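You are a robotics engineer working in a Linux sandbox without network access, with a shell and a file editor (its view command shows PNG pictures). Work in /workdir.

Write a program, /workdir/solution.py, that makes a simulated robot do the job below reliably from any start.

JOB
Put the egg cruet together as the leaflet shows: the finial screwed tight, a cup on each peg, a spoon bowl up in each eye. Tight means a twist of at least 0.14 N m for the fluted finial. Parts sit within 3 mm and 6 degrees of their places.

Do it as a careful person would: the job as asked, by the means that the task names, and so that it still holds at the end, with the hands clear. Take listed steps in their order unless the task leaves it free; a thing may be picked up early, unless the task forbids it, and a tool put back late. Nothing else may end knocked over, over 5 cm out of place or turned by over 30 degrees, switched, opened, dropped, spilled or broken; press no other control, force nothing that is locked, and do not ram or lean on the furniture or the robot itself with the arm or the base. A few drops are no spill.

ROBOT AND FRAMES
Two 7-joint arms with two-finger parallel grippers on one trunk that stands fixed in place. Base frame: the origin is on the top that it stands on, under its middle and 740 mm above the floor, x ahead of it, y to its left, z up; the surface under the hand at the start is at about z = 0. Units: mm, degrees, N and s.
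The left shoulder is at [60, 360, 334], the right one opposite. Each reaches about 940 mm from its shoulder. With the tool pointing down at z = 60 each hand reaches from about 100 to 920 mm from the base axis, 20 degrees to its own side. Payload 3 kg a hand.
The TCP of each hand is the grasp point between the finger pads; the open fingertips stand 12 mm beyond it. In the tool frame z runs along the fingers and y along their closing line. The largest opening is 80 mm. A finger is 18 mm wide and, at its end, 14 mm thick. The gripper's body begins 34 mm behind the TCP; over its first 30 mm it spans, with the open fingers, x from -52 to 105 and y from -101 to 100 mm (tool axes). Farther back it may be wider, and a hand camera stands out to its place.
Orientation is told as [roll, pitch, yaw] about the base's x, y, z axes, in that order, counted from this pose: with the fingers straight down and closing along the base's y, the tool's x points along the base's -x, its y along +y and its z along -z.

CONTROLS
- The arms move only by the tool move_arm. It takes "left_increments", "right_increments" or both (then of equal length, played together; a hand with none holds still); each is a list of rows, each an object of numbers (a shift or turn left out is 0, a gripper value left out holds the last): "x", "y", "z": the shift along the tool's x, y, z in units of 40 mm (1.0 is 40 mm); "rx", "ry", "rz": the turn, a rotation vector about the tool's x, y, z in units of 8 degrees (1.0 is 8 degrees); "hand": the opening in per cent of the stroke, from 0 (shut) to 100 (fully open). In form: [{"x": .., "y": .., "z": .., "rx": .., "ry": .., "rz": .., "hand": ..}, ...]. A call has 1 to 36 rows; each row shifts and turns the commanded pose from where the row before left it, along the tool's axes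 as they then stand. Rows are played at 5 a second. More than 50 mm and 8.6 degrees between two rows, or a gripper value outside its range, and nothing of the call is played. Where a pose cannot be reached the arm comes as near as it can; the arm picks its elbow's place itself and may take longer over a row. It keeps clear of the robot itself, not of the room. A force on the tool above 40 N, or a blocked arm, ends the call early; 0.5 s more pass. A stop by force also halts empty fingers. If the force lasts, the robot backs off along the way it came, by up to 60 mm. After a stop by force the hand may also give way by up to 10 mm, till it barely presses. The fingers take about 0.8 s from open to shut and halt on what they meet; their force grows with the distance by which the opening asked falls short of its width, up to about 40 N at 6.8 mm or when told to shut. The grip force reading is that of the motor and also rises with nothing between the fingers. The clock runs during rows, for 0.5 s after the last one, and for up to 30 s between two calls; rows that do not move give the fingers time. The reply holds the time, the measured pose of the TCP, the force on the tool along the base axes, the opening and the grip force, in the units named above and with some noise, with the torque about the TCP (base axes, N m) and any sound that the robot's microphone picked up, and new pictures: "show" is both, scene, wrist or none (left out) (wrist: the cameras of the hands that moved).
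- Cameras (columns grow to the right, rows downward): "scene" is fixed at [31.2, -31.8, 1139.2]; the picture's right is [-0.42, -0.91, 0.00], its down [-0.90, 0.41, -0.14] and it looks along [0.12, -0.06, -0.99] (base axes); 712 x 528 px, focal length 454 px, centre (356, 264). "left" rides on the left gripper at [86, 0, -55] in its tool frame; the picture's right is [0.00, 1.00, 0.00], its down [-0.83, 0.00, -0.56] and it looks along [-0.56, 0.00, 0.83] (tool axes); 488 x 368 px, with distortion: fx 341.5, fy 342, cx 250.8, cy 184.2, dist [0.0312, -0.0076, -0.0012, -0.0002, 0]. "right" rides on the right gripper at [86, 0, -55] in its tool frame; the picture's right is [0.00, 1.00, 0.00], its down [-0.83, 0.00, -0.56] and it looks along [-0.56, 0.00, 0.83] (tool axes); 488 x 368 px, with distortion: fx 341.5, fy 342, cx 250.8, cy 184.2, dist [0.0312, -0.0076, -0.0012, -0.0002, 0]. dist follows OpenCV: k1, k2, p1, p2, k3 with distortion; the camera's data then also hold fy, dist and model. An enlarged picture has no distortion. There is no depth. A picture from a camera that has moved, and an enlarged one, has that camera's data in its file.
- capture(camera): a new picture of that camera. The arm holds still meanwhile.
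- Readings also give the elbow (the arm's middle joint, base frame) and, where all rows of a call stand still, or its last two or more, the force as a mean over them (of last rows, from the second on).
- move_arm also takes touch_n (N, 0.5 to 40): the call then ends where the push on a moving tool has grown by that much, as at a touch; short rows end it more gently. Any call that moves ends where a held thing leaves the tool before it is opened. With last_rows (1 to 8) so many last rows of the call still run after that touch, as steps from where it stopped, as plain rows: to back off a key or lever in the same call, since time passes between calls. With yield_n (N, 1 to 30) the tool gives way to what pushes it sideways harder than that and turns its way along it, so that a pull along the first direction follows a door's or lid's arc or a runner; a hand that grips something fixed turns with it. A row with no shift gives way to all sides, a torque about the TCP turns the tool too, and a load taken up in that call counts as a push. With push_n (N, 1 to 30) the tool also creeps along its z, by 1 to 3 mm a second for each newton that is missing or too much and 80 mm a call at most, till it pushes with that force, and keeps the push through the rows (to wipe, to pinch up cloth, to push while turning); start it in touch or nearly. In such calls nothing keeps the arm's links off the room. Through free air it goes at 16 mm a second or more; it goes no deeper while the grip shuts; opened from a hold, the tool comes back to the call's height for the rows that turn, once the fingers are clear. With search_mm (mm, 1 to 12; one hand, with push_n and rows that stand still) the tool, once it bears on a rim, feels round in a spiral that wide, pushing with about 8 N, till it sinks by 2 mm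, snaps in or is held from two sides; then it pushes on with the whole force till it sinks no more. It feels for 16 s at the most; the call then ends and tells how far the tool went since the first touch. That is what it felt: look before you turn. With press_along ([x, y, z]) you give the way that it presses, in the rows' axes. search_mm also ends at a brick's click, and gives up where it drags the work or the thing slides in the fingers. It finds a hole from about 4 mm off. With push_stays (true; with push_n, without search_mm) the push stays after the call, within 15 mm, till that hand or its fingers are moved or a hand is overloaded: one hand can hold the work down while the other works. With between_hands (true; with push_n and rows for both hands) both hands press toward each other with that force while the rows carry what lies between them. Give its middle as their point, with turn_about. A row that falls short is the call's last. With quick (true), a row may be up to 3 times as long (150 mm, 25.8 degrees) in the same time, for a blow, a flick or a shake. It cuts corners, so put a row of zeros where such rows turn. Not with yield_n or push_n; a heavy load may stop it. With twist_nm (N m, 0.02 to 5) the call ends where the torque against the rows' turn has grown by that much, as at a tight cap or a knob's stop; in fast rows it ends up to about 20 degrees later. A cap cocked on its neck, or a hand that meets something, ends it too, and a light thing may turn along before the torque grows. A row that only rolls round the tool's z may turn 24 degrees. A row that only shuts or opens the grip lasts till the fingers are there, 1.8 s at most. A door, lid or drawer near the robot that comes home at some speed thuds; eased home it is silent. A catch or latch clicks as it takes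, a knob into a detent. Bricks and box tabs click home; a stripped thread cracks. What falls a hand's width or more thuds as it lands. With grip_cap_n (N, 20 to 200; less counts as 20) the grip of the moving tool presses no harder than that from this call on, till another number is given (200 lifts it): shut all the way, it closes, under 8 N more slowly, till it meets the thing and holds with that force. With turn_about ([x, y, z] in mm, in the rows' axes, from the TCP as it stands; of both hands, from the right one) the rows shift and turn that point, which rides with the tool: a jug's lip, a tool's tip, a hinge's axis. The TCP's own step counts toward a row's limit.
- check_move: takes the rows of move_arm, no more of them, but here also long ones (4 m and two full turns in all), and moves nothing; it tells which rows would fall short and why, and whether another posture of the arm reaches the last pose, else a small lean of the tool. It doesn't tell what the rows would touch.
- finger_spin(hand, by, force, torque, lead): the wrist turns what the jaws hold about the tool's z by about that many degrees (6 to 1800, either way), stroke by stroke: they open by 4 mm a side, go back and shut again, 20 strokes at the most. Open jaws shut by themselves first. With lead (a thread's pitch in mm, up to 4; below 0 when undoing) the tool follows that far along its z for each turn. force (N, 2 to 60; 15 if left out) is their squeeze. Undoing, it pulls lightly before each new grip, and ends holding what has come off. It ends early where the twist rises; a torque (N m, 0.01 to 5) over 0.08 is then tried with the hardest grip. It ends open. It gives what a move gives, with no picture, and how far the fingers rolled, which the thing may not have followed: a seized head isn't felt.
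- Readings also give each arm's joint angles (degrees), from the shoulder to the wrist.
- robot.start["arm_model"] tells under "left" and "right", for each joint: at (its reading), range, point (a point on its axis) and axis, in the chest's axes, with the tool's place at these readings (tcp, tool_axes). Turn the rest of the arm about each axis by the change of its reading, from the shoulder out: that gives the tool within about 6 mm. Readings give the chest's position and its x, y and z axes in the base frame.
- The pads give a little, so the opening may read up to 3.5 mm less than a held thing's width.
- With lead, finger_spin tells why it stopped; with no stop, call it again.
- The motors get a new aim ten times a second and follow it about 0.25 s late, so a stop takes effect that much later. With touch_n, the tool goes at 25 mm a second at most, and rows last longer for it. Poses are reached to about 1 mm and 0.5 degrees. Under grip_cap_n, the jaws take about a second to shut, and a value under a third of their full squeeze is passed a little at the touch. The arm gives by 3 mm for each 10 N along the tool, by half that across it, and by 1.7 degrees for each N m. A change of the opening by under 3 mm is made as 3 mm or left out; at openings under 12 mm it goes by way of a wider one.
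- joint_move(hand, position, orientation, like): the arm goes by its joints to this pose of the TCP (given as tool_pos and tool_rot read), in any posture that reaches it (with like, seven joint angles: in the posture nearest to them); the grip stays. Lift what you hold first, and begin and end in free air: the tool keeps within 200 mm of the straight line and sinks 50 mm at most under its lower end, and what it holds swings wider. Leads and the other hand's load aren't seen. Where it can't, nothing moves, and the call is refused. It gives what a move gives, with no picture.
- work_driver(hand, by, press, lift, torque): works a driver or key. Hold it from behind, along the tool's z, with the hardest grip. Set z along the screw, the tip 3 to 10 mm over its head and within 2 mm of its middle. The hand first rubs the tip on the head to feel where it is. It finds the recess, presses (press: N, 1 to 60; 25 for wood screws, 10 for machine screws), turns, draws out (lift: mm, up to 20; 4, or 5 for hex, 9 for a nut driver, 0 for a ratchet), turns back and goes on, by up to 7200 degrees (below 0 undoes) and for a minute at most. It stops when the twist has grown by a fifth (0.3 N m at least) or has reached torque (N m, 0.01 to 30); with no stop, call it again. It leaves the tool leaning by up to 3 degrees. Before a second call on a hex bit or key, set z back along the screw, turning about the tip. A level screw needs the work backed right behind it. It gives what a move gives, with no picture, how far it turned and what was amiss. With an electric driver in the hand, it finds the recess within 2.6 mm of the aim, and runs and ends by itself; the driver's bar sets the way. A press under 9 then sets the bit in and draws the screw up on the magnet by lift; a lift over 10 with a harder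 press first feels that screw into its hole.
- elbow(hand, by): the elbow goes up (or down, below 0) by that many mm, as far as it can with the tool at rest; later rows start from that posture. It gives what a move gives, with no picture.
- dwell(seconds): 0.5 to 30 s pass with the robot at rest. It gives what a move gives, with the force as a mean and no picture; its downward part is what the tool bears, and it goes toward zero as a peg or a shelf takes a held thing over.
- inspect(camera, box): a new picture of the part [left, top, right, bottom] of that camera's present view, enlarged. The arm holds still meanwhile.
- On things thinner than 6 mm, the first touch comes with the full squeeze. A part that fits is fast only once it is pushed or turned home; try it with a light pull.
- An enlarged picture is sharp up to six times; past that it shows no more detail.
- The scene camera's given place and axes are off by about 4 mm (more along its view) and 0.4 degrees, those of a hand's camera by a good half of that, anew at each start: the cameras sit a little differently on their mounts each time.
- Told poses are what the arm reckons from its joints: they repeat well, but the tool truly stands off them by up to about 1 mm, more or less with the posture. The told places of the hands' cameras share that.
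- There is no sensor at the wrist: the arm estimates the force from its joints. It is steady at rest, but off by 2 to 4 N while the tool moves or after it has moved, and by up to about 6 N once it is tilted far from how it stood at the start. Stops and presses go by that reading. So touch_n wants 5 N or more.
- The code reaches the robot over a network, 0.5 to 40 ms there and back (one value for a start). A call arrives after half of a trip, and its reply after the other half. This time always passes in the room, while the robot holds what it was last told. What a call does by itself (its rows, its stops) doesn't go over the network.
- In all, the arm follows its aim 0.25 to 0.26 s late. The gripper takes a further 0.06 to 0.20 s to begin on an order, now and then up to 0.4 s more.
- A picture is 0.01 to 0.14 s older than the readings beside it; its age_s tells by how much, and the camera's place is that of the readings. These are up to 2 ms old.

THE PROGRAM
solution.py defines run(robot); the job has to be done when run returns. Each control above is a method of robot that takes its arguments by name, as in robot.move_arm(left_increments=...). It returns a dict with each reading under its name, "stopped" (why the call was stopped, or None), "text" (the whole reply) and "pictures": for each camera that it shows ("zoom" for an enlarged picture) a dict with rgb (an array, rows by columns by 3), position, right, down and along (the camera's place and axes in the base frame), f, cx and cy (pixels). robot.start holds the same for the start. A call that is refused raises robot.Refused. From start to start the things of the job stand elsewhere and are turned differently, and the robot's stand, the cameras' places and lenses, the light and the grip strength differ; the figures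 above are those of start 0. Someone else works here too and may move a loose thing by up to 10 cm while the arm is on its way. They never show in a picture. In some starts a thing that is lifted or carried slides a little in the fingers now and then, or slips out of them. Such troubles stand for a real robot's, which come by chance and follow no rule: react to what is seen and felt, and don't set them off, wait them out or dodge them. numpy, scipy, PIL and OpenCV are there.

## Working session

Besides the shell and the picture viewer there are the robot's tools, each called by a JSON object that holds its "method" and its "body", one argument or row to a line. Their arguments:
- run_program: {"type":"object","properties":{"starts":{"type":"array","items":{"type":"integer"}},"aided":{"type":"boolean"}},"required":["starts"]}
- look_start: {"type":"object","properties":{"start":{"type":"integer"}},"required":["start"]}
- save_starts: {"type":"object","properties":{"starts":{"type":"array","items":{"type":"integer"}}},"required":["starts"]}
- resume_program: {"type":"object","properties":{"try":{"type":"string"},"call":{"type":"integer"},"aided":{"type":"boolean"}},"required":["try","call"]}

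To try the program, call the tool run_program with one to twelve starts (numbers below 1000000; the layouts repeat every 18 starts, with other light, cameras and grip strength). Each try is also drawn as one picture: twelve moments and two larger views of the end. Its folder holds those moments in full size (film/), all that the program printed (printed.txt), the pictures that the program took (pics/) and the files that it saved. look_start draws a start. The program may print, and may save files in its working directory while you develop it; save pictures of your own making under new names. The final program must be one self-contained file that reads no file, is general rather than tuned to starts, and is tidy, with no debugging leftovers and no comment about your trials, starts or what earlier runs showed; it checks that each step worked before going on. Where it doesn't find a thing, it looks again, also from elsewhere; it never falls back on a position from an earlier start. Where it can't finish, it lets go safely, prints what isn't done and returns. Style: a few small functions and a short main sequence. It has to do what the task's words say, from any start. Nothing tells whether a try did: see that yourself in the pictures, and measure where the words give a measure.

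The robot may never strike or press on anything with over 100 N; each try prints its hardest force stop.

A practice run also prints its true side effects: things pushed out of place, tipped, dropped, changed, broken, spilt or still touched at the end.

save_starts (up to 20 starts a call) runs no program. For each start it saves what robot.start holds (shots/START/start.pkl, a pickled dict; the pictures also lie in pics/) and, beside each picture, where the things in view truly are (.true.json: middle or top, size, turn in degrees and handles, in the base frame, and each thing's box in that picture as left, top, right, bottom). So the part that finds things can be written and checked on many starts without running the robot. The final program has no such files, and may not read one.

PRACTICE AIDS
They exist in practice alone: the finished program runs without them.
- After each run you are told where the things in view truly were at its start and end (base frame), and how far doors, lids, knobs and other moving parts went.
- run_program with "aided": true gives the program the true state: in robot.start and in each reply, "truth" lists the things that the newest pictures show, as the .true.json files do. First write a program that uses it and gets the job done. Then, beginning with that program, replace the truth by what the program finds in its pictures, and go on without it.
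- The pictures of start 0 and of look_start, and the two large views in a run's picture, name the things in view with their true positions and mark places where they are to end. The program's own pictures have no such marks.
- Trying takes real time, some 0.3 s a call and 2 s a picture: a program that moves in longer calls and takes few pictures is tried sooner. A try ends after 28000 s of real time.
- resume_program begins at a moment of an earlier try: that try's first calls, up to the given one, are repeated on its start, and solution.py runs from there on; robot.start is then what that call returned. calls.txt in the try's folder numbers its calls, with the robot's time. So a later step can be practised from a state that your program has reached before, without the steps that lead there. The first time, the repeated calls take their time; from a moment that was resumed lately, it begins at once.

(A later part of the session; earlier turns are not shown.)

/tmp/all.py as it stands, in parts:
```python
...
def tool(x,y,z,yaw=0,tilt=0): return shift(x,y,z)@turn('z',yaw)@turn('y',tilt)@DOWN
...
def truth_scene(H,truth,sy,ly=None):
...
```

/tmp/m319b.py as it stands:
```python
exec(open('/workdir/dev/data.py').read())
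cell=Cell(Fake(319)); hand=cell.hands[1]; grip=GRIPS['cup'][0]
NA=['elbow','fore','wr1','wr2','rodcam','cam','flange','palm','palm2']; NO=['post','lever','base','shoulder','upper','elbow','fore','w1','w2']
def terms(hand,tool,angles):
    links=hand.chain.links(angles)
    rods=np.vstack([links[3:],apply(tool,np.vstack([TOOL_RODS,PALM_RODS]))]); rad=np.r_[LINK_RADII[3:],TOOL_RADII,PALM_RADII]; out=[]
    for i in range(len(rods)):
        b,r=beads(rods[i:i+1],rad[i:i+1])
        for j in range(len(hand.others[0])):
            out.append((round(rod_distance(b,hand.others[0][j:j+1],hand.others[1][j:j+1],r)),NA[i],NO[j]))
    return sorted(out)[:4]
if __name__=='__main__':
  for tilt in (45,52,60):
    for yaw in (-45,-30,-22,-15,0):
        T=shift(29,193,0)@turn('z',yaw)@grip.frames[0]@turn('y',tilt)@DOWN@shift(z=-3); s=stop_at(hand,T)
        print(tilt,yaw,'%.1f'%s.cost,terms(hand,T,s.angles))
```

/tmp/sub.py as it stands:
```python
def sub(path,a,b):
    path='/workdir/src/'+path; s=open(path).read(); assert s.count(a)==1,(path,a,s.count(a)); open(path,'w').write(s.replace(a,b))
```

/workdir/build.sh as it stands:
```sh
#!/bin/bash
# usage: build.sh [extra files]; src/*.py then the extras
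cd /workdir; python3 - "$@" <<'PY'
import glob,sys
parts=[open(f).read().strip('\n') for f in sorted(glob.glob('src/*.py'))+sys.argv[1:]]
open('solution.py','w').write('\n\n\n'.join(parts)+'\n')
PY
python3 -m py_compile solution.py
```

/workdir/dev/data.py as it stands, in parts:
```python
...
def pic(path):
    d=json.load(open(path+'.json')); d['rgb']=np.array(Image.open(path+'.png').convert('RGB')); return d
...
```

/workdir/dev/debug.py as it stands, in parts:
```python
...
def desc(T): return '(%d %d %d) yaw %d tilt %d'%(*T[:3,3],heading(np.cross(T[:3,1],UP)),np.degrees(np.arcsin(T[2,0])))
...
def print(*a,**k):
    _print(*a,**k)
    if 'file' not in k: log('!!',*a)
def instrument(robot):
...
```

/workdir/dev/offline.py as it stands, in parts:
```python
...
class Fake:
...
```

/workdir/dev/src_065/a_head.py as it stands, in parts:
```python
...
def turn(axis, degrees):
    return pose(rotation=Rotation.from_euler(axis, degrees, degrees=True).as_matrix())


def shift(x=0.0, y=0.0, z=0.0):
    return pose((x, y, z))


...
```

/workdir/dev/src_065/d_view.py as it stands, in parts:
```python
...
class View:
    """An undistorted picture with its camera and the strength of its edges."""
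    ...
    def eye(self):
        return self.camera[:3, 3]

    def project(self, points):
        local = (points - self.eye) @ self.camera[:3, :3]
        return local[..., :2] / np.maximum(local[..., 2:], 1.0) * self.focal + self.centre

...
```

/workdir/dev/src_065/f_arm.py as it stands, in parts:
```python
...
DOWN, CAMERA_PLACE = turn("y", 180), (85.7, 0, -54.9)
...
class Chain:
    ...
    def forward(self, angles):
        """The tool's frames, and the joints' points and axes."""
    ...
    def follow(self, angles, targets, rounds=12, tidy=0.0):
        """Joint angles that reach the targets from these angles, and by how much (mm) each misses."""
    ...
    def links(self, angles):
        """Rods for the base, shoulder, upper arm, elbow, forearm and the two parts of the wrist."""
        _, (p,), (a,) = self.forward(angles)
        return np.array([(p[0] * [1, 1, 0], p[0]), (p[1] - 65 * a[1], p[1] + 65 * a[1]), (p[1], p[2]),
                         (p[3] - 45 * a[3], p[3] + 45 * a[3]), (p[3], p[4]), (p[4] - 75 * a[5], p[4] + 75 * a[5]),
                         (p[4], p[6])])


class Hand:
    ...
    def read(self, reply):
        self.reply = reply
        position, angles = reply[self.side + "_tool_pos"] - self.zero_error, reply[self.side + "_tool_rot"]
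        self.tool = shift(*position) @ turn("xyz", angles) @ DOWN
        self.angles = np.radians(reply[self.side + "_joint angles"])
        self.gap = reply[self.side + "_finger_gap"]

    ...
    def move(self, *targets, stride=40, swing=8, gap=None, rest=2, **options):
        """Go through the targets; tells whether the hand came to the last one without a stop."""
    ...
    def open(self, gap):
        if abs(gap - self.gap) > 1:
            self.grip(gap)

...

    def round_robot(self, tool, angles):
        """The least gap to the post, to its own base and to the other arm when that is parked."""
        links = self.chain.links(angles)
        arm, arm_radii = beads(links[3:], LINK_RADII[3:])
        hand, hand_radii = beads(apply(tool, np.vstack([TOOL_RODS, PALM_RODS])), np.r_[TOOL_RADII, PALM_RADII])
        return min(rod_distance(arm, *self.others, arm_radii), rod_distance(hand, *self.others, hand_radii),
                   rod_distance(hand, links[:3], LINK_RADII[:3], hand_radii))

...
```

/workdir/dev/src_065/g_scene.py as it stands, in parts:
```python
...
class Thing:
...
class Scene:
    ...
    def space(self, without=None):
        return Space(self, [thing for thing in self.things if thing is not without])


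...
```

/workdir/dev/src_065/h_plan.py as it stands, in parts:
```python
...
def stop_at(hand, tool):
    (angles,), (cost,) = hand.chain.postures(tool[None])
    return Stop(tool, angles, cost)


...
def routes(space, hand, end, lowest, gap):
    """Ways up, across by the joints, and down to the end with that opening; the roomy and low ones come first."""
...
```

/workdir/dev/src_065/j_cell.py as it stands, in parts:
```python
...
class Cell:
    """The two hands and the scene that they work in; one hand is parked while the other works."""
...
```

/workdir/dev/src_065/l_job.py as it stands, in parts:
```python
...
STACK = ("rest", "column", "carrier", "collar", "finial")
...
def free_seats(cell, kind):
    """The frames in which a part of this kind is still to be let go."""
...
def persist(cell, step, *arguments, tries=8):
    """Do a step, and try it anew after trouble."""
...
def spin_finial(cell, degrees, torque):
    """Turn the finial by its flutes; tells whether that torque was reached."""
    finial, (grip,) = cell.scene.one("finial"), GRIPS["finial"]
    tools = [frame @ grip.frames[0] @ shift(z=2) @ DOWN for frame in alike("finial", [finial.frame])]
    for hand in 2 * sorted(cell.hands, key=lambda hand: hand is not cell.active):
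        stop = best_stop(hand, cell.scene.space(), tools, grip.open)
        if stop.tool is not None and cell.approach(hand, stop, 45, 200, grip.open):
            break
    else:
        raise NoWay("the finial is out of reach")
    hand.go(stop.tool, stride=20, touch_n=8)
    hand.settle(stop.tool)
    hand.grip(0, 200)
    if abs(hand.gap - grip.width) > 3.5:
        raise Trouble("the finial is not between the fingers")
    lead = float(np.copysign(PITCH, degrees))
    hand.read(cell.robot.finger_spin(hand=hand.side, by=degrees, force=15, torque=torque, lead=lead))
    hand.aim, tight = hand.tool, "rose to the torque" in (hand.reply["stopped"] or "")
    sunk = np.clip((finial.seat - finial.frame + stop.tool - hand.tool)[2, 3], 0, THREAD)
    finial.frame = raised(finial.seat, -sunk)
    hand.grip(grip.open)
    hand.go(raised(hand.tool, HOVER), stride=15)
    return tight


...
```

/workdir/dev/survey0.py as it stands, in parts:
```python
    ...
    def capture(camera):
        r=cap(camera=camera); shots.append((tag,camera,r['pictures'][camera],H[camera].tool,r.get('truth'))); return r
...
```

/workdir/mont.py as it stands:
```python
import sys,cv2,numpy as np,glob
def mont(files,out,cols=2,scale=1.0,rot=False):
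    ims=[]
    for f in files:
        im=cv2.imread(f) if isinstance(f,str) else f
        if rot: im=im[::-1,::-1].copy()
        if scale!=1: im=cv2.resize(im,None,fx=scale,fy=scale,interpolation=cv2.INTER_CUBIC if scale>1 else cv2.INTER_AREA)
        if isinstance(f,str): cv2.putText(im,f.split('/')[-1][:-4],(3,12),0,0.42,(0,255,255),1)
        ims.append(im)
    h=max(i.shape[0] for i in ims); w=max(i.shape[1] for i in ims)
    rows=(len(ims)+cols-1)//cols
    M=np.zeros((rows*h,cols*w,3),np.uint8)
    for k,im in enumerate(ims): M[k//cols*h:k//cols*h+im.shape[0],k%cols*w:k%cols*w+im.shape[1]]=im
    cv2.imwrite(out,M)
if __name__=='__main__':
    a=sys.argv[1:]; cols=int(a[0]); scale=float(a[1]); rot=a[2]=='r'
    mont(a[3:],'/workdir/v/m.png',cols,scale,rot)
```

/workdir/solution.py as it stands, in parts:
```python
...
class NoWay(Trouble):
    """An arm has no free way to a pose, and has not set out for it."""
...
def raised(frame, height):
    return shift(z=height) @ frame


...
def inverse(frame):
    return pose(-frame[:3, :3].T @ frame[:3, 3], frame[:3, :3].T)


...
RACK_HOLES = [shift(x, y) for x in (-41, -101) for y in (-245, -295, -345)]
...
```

View /workdir/v/m326.png

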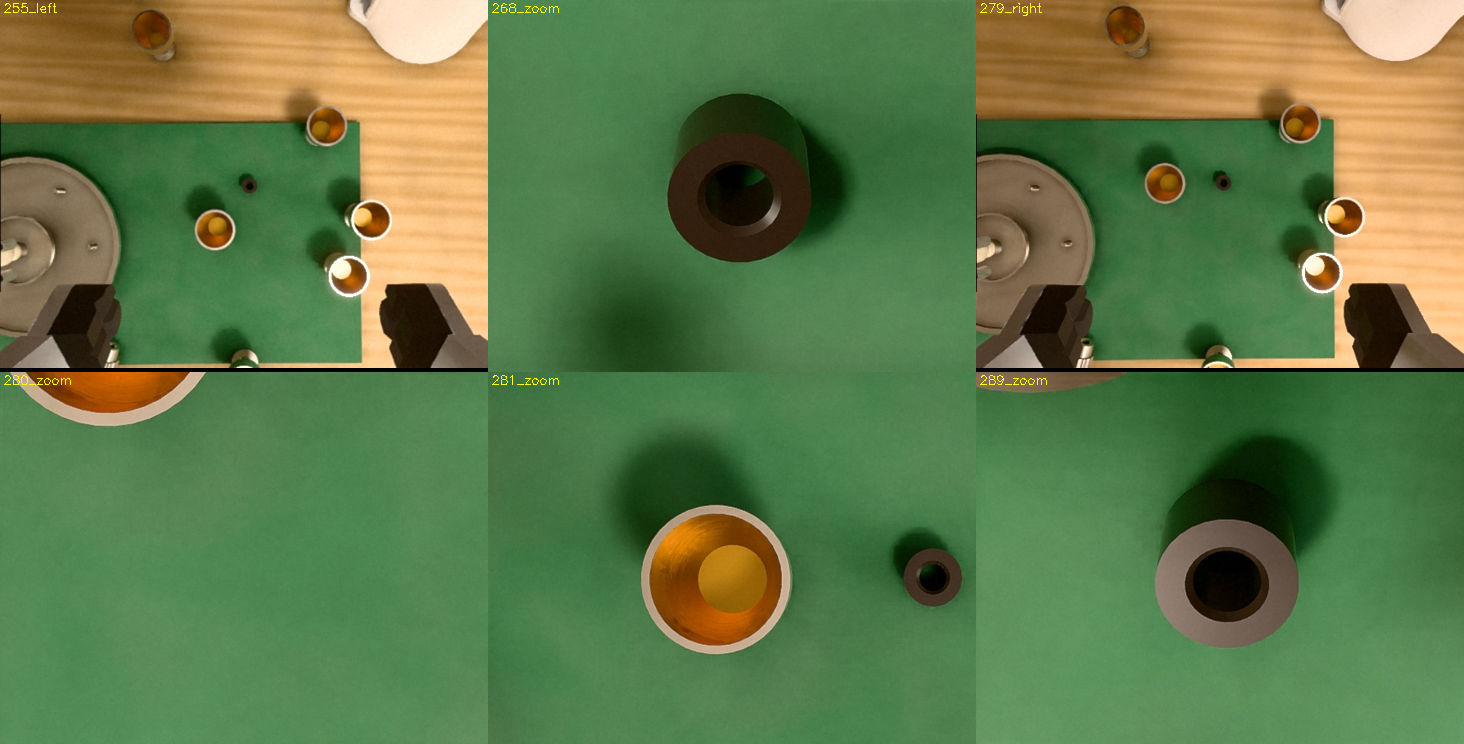

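View /workdir/v/fin.png

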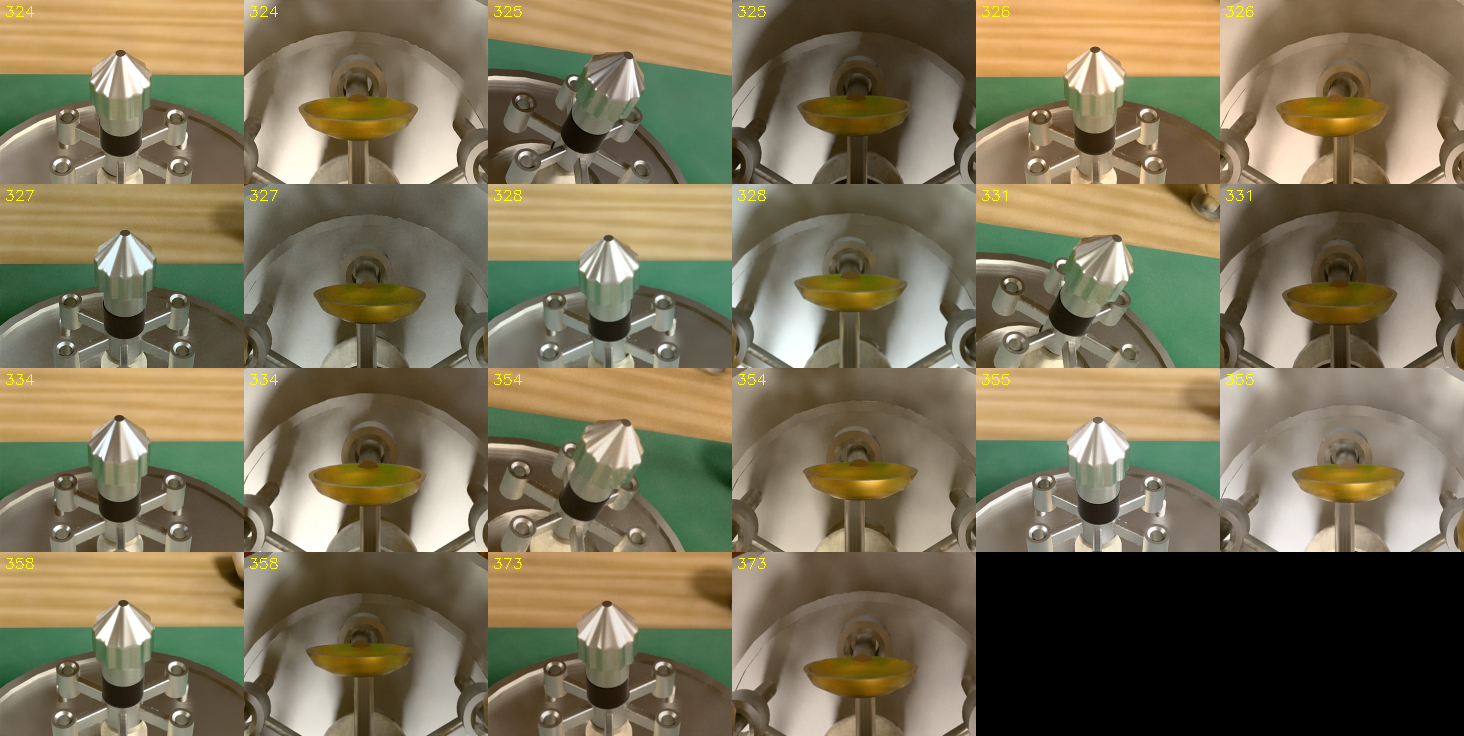

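```bash
cd /workdir; cat > /tmp/m357.py <<'E'
__name__='x'; exec(open('/tmp/m319b.py').read()); NO=['mount','bar','pole','column']+NO[2:]
cell=Cell(Fake(357)); hand=cell.hands[1]; sc=cell.scene=truth_scene(None,[],80); ch=hand.chain
for k in STACK:
    t=Thing(k,np.eye(4)); sc.things.append(t); t.frame=t.seat=free_seats(cell,k)[0]
print(np.degrees([ch.low,ch.high]).round())
new=hand.others; old=(np.vstack([[[(0,0,0),(0,0,700)],[(0,0,90),(40,0,90)]],new[0][4:]]),np.r_[50,45,new[1][4:]])
v=View(pic('shots/357/pics/000_scene')); base=cv2.resize(cv2.imread(sorted(glob.glob('runs/065_start357/film/*'))[-1]),(712,528)); out=[]
T=shift(355,80,220)@turn('z',-90)@DOWN
for j3 in (0,-15,-30,-45,15,30):
    j7=ch.high[6] if j3<=0 else ch.low[6]
    q,miss=ch.follow(np.r_[np.radians([56-j3,12,j3,122,0,50]),j7],T[None],40); q=q[0]
    hand.tool=hand.aim=T; hand.angles=q; n=[]
    for m in (old,new):
        hand.others=m; n.append((round(hand.round_robot(T,q)),len(list(routes(sc.space(),hand,stop_at(hand,hand.parking),380,80)))))
    print(j3,np.degrees(q).round(),'miss %.0f'%miss[0],'old/new (margin, routes)',n,terms(hand,T,q)[:3])
    im=base.copy()
    for a,b in ch.links(q): cv2.line(im,tuple(map(int,v.project(a))),tuple(map(int,v.project(b))),(0,255,255),2)
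    cv2.putText(im,str(j3),(260,30),0,1,(0,255,0),2); out.append(im[:330,230:680])
cv2.imwrite('v/m.png',np.vstack([np.hstack(out[:3]),np.hstack(out[3:])]))
E
timeout 90 python3 /tmp/m357.py
```

```text
[[-164.  -99. -164.    6. -164.  -33. -209.]
 [ 164.   99.  164.  174.  164.  179.  119.]]
0 [115.  11. -60. 129.  13.  46. 119.] miss 98 old/new (margin, routes) [(97, 3), (105, 3)] [(105, 'elbow', 'column'), (113, 'fore', 'column'), (157, 'wr1', 'column')]
-15 [133.  28. -80. 128.  35.  53. 119.] miss 16 old/new (margin, routes) [(40, 0), (48, 0)] [(48, 'fore', 'column'), (52, 'elbow', 'column'), (89, 'elbow', 'pole')]
-30 [134.  31. -81. 127.  38.  54. 119.] miss 2 old/new (margin, routes) [(29, 0), (37, 0)] [(37, 'fore', 'column'), (46, 'elbow', 'column'), (76, 'elbow', 'pole')]
-45 [134.  31. -81. 127.  39.  54. 119.] miss 1 old/new (margin, routes) [(28, 0), (36, 0)] [(36, 'fore', 'column'), (45, 'elbow', 'column'), (75, 'elbow', 'pole')]
15 [  35.    6.   21.  130.   -3.   45. -209.] miss 14 old/new (margin, routes) [(144, 3), (152, 3)] [(152, 'elbow', 'column'), (154, 'fore', 'column'), (157, 'wr1', 'column')]
30 [  23.    7.   34.  130.   -5.   45. -209.] miss 6 old/new (margin, routes) [(149, 3), (157, 3)] [(157, 'wr1', 'column'), (158, 'elbow', 'column'), (159, 'fore', 'column')]
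```

View /workdir/v/m.png

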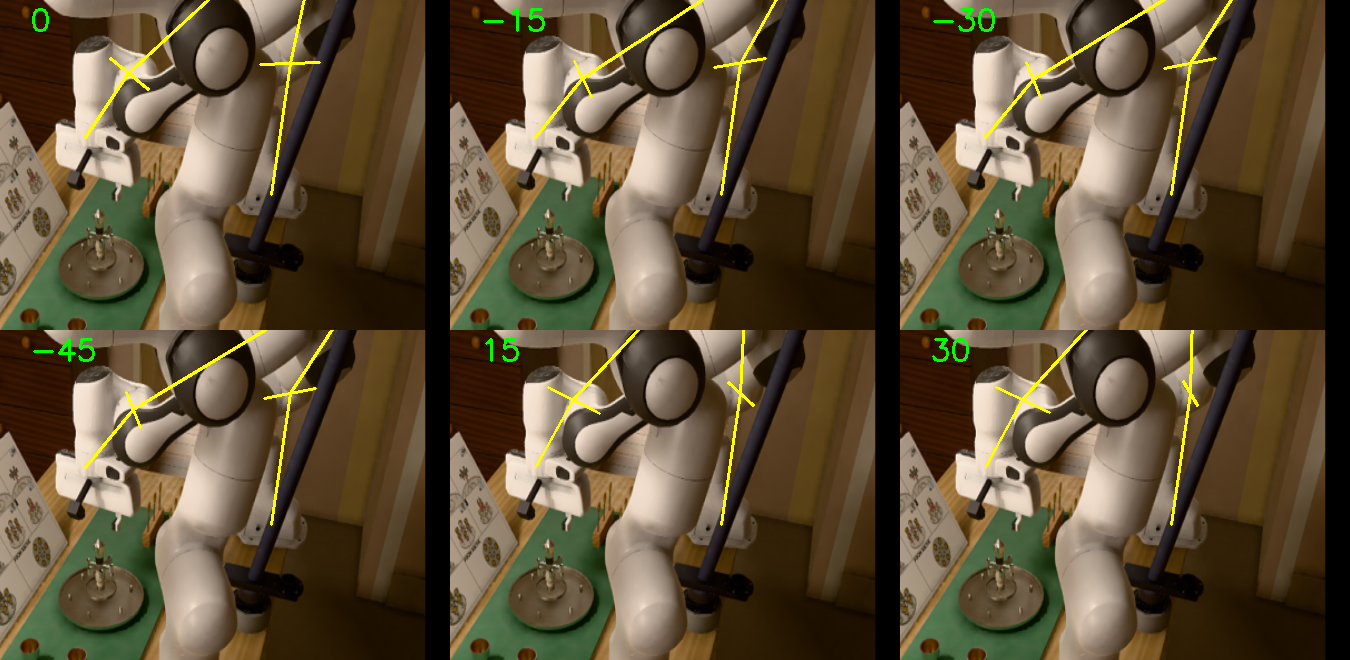

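```bash
cd /workdir; python3 - <<'E'
exec(open('dev/sub.py').read())
sub('f_arm.py','''    def round_robot(self, tool, angles):''','''    def unwind(self):
        """Roll the wrist of a high, upright hand back if it is near its end."""
        past_middle = self.angles[6] - (self.chain.low[6] + self.chain.high[6]) / 2
        if abs(past_middle) > 2 and self.tool[2, 2] < -0.95 and self.tool[2, 3] > 200:
            now, back = self.chain.forward([self.angles, self.angles - 0.6 * past_middle * np.eye(7)[6]])[0]
            self.move(self.aim @ inverse(now) @ back)

    def round_robot(self, tool, angles):''')
sub('l_job.py','''        raise NoWay("the finial is out of reach")''','''        cell.active.unwind()
        raise NoWay("the finial is out of reach")''')
E
./build.sh; awk 'length>120' solution.py; cp solution.py dev/solution_066.py; diff dev/solution_065.py solution.py
cat > dev/resume357.py <<'E'
# ---- dev only: resume 357 after its second spin
def run(robot):
    np.set_printoptions(suppress=True,linewidth=200); instrument(robot)
    for side in ('left','right'):
        if side not in robot.start.get('pictures',{}):
            robot.start.setdefault('pictures',{})[side]=robot.capture(camera=side)['pictures'][side]
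    cell=Cell(robot); sc=cell.scene; sy=80; h=cell.active
    sc.things+=[Thing('board',shift(355,sy,9)),Thing('stand',shift(355,sy,9)),Thing('leaflet',shift(531,sy,0))]
    sc.things+=[Thing('spoon',shift(355,sy,9)@x) for x in RACK_HOLES]
    for k in STACK:
        t=Thing(k,np.eye(4)); sc.things.append(t); t.frame=t.seat=free_seats(cell,k)[0]
    t.frame=raised(t.seat,-6)
    print('at',desc(h.tool),np.degrees(h.angles).round(),'margin %.0f'%h.round_robot(h.tool,h.angles))
    try: persist(cell,tighten,tries=4); print('TIGHT')
    except Trouble as e: print('FAILED',e,np.degrees(h.angles).round())
E
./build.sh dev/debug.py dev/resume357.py
```

```text
683a684,690
>     def unwind(self):
>         """Roll the wrist of a high, upright hand back if it is near its end."""
>         past_middle = self.angles[6] - (self.chain.low[6] + self.chain.high[6]) / 2
>         if abs(past_middle) > 2 and self.tool[2, 2] < -0.95 and self.tool[2, 3] > 200:
>             now, back = self.chain.forward([self.angles, self.angles - 0.6 * past_middle * np.eye(7)[6]])[0]
>             self.move(self.aim @ inverse(now) @ back)
> 
1730a1738
>         cell.active.unwind()
```

{"method": "resume_program", "body": {
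  "try": "065_start357",
  "call": 360,
  "aided": false
}}

```text
start 357: the program ran to its end; ended at 848 s after 27 calls; force stops 0; side effects: none; picture: runs/067_start357/film.png
truly, at the start (base frame, mm): spoon rest middle [450.0, 240.0, 24.0], turned -90.0 degrees; cream column middle [321.0, 215.0, 29.0], turned -36.0 degrees; spoon carrier middle [466.0, -106.0, 17.0], turned -76.0 degrees; plated egg cup middle [257.0, 523.0, 18.0], turned -4.0 degrees; egg spoon middle [254.0, -165.0, 65.0], turned -90.0 degrees; plated egg cup middle [231.0, 312.0, 36.0], turned 177.0 degrees; egg spoon middle [254.0, -215.0, 65.0], turned -90.0 degrees; plated egg cup middle [318.0, 306.0, 36.0], turned -93.0 degrees; egg spoon middle [254.0, -265.0, 65.0], turned -90.0 degrees; plated egg cup middle [496.0, 525.0, 19.0], turned 90.0 degrees; egg spoon middle [314.0, -166.0, 65.0], turned -90.0 degrees; plated egg cup middle [426.0, 317.0, 36.0], turned -163.0 degrees; egg spoon middle [314.0, -215.0, 65.0], turned -90.0 degrees; plated egg cup middle [471.0, 408.0, 36.0], turned -177.0 degrees; egg spoon middle [314.0, -265.0, 65.0], turned -90.0 degrees; fluted finial middle [373.0, -112.0, 22.0], turned 18.0 degrees
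truly, at the end (base frame, mm): spoon rest middle [354.0, 80.0, 40.0], turned -60.0 degrees; cream column middle [355.0, 81.0, 75.0], turned 84.0 degrees; spoon carrier middle [355.0, 81.0, 103.0], turned -89.0 degrees; black collar middle [355.0, 80.0, 118.0], turned -141.0 degrees; plated egg cup middle [257.0, 523.0, 18.0], turned -4.0 degrees; egg spoon middle [254.0, -165.0, 65.0], turned -90.0 degrees; plated egg cup middle [231.0, 312.0, 36.0], turned 177.0 degrees; egg spoon middle [254.0, -215.0, 65.0], turned -90.0 degrees; plated egg cup middle [318.0, 306.0, 36.0], turned -93.0 degrees; egg spoon middle [254.0, -265.0, 65.0], turned -90.0 degrees; plated egg cup middle [496.0, 525.0, 19.0], turned 90.0 degrees; egg spoon middle [314.0, -166.0, 65.0], turned -90.0 degrees; plated egg cup middle [426.0, 317.0, 36.0], turned -163.0 degrees; egg spoon middle [314.0, -215.0, 65.0], turned -90.0 degrees; plated egg cup middle [471.0, 408.0, 36.0], turned -177.0 degrees; egg spoon middle [314.0, -265.0, 65.0], turned -90.0 degrees
at (354 80 208) yaw -97 tilt 0 [135.  42. -84. 127.  52.  60. 119.] margin 2
Trying anew: the finial is out of reach
TIGHT
```

```bash
cd /workdir; d=$(ls -d runs/*_start357 | tail -1); if grep -q TIGHT $d/printed.txt; then cp dev/solution_066.py solution.py; echo using 066; else cp dev/solution_065.py solution.py; echo using 065; fi; cut -c1-190 $d/log.txt
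```

```text
using 066
[2 0s] !! at (354 80 208) yaw -97 tilt 0 [135.  42. -84. 127.  52.  60. 119.] margin 2
[2 0s] approach refused right (355 80 149) yaw -30 tilt 0 cpu 1
[2 0s] approach refused left (355 80 149) yaw 150 tilt 0 cpu 0
[2 0s] approach refused right (355 80 149) yaw -165 tilt 0 cpu 1
[2 0s] approach refused left (355 80 149) yaw 165 tilt 0 cpu 0
[3 781s] !! Trying anew: the finial is out of reach
[19 837s]   * finger_spin the twist at the wrist rose to the torque asked for  [354.8, 80.1, 147.9] F [-0.7, -0.4, -0.7] gap 38.7
[27 848s]   finial_gap finial d [-0.4  0.7 -5.9 -0.3 -0.2 -0. ] share 0.28 shown 1.00 ev -11 (354.6 80.7 123.1) ln 0.3
[27 848s] finial_gap -2.4 cpu 1
[27 848s] tighten done cpu 1
[27 848s] !! TIGHT
```

```bash
cd /workdir; ./build.sh; cmp solution.py dev/solution_066.py && echo "plain build in place"; awk 'length>120' solution.py; grep -nE "dev only|truth|pickle|[^_.]open\(|print\(" solution.py; python3 -c "import solution; print(callable(solution.run))"; wc -l solution.py; python3 mont.py 1 1 r $(ls runs/067_start357/pics/*zoom.png | tail -1)
```

```text
plain build in place
664:    def open(self, gap):
1716:            print(f"Trying anew: {trouble}")
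1802:        print(f"Giving up: {trouble}. Not done: {', '.join(steps)}.")
True
1803 solution.py
```

View /workdir/v/m.png

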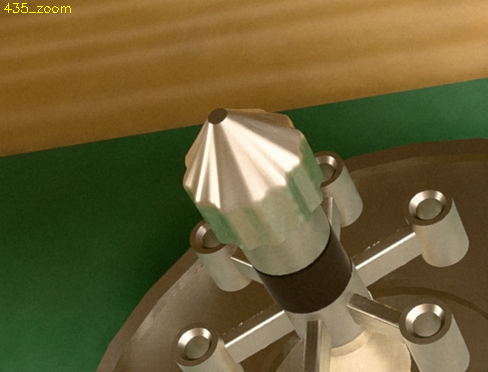

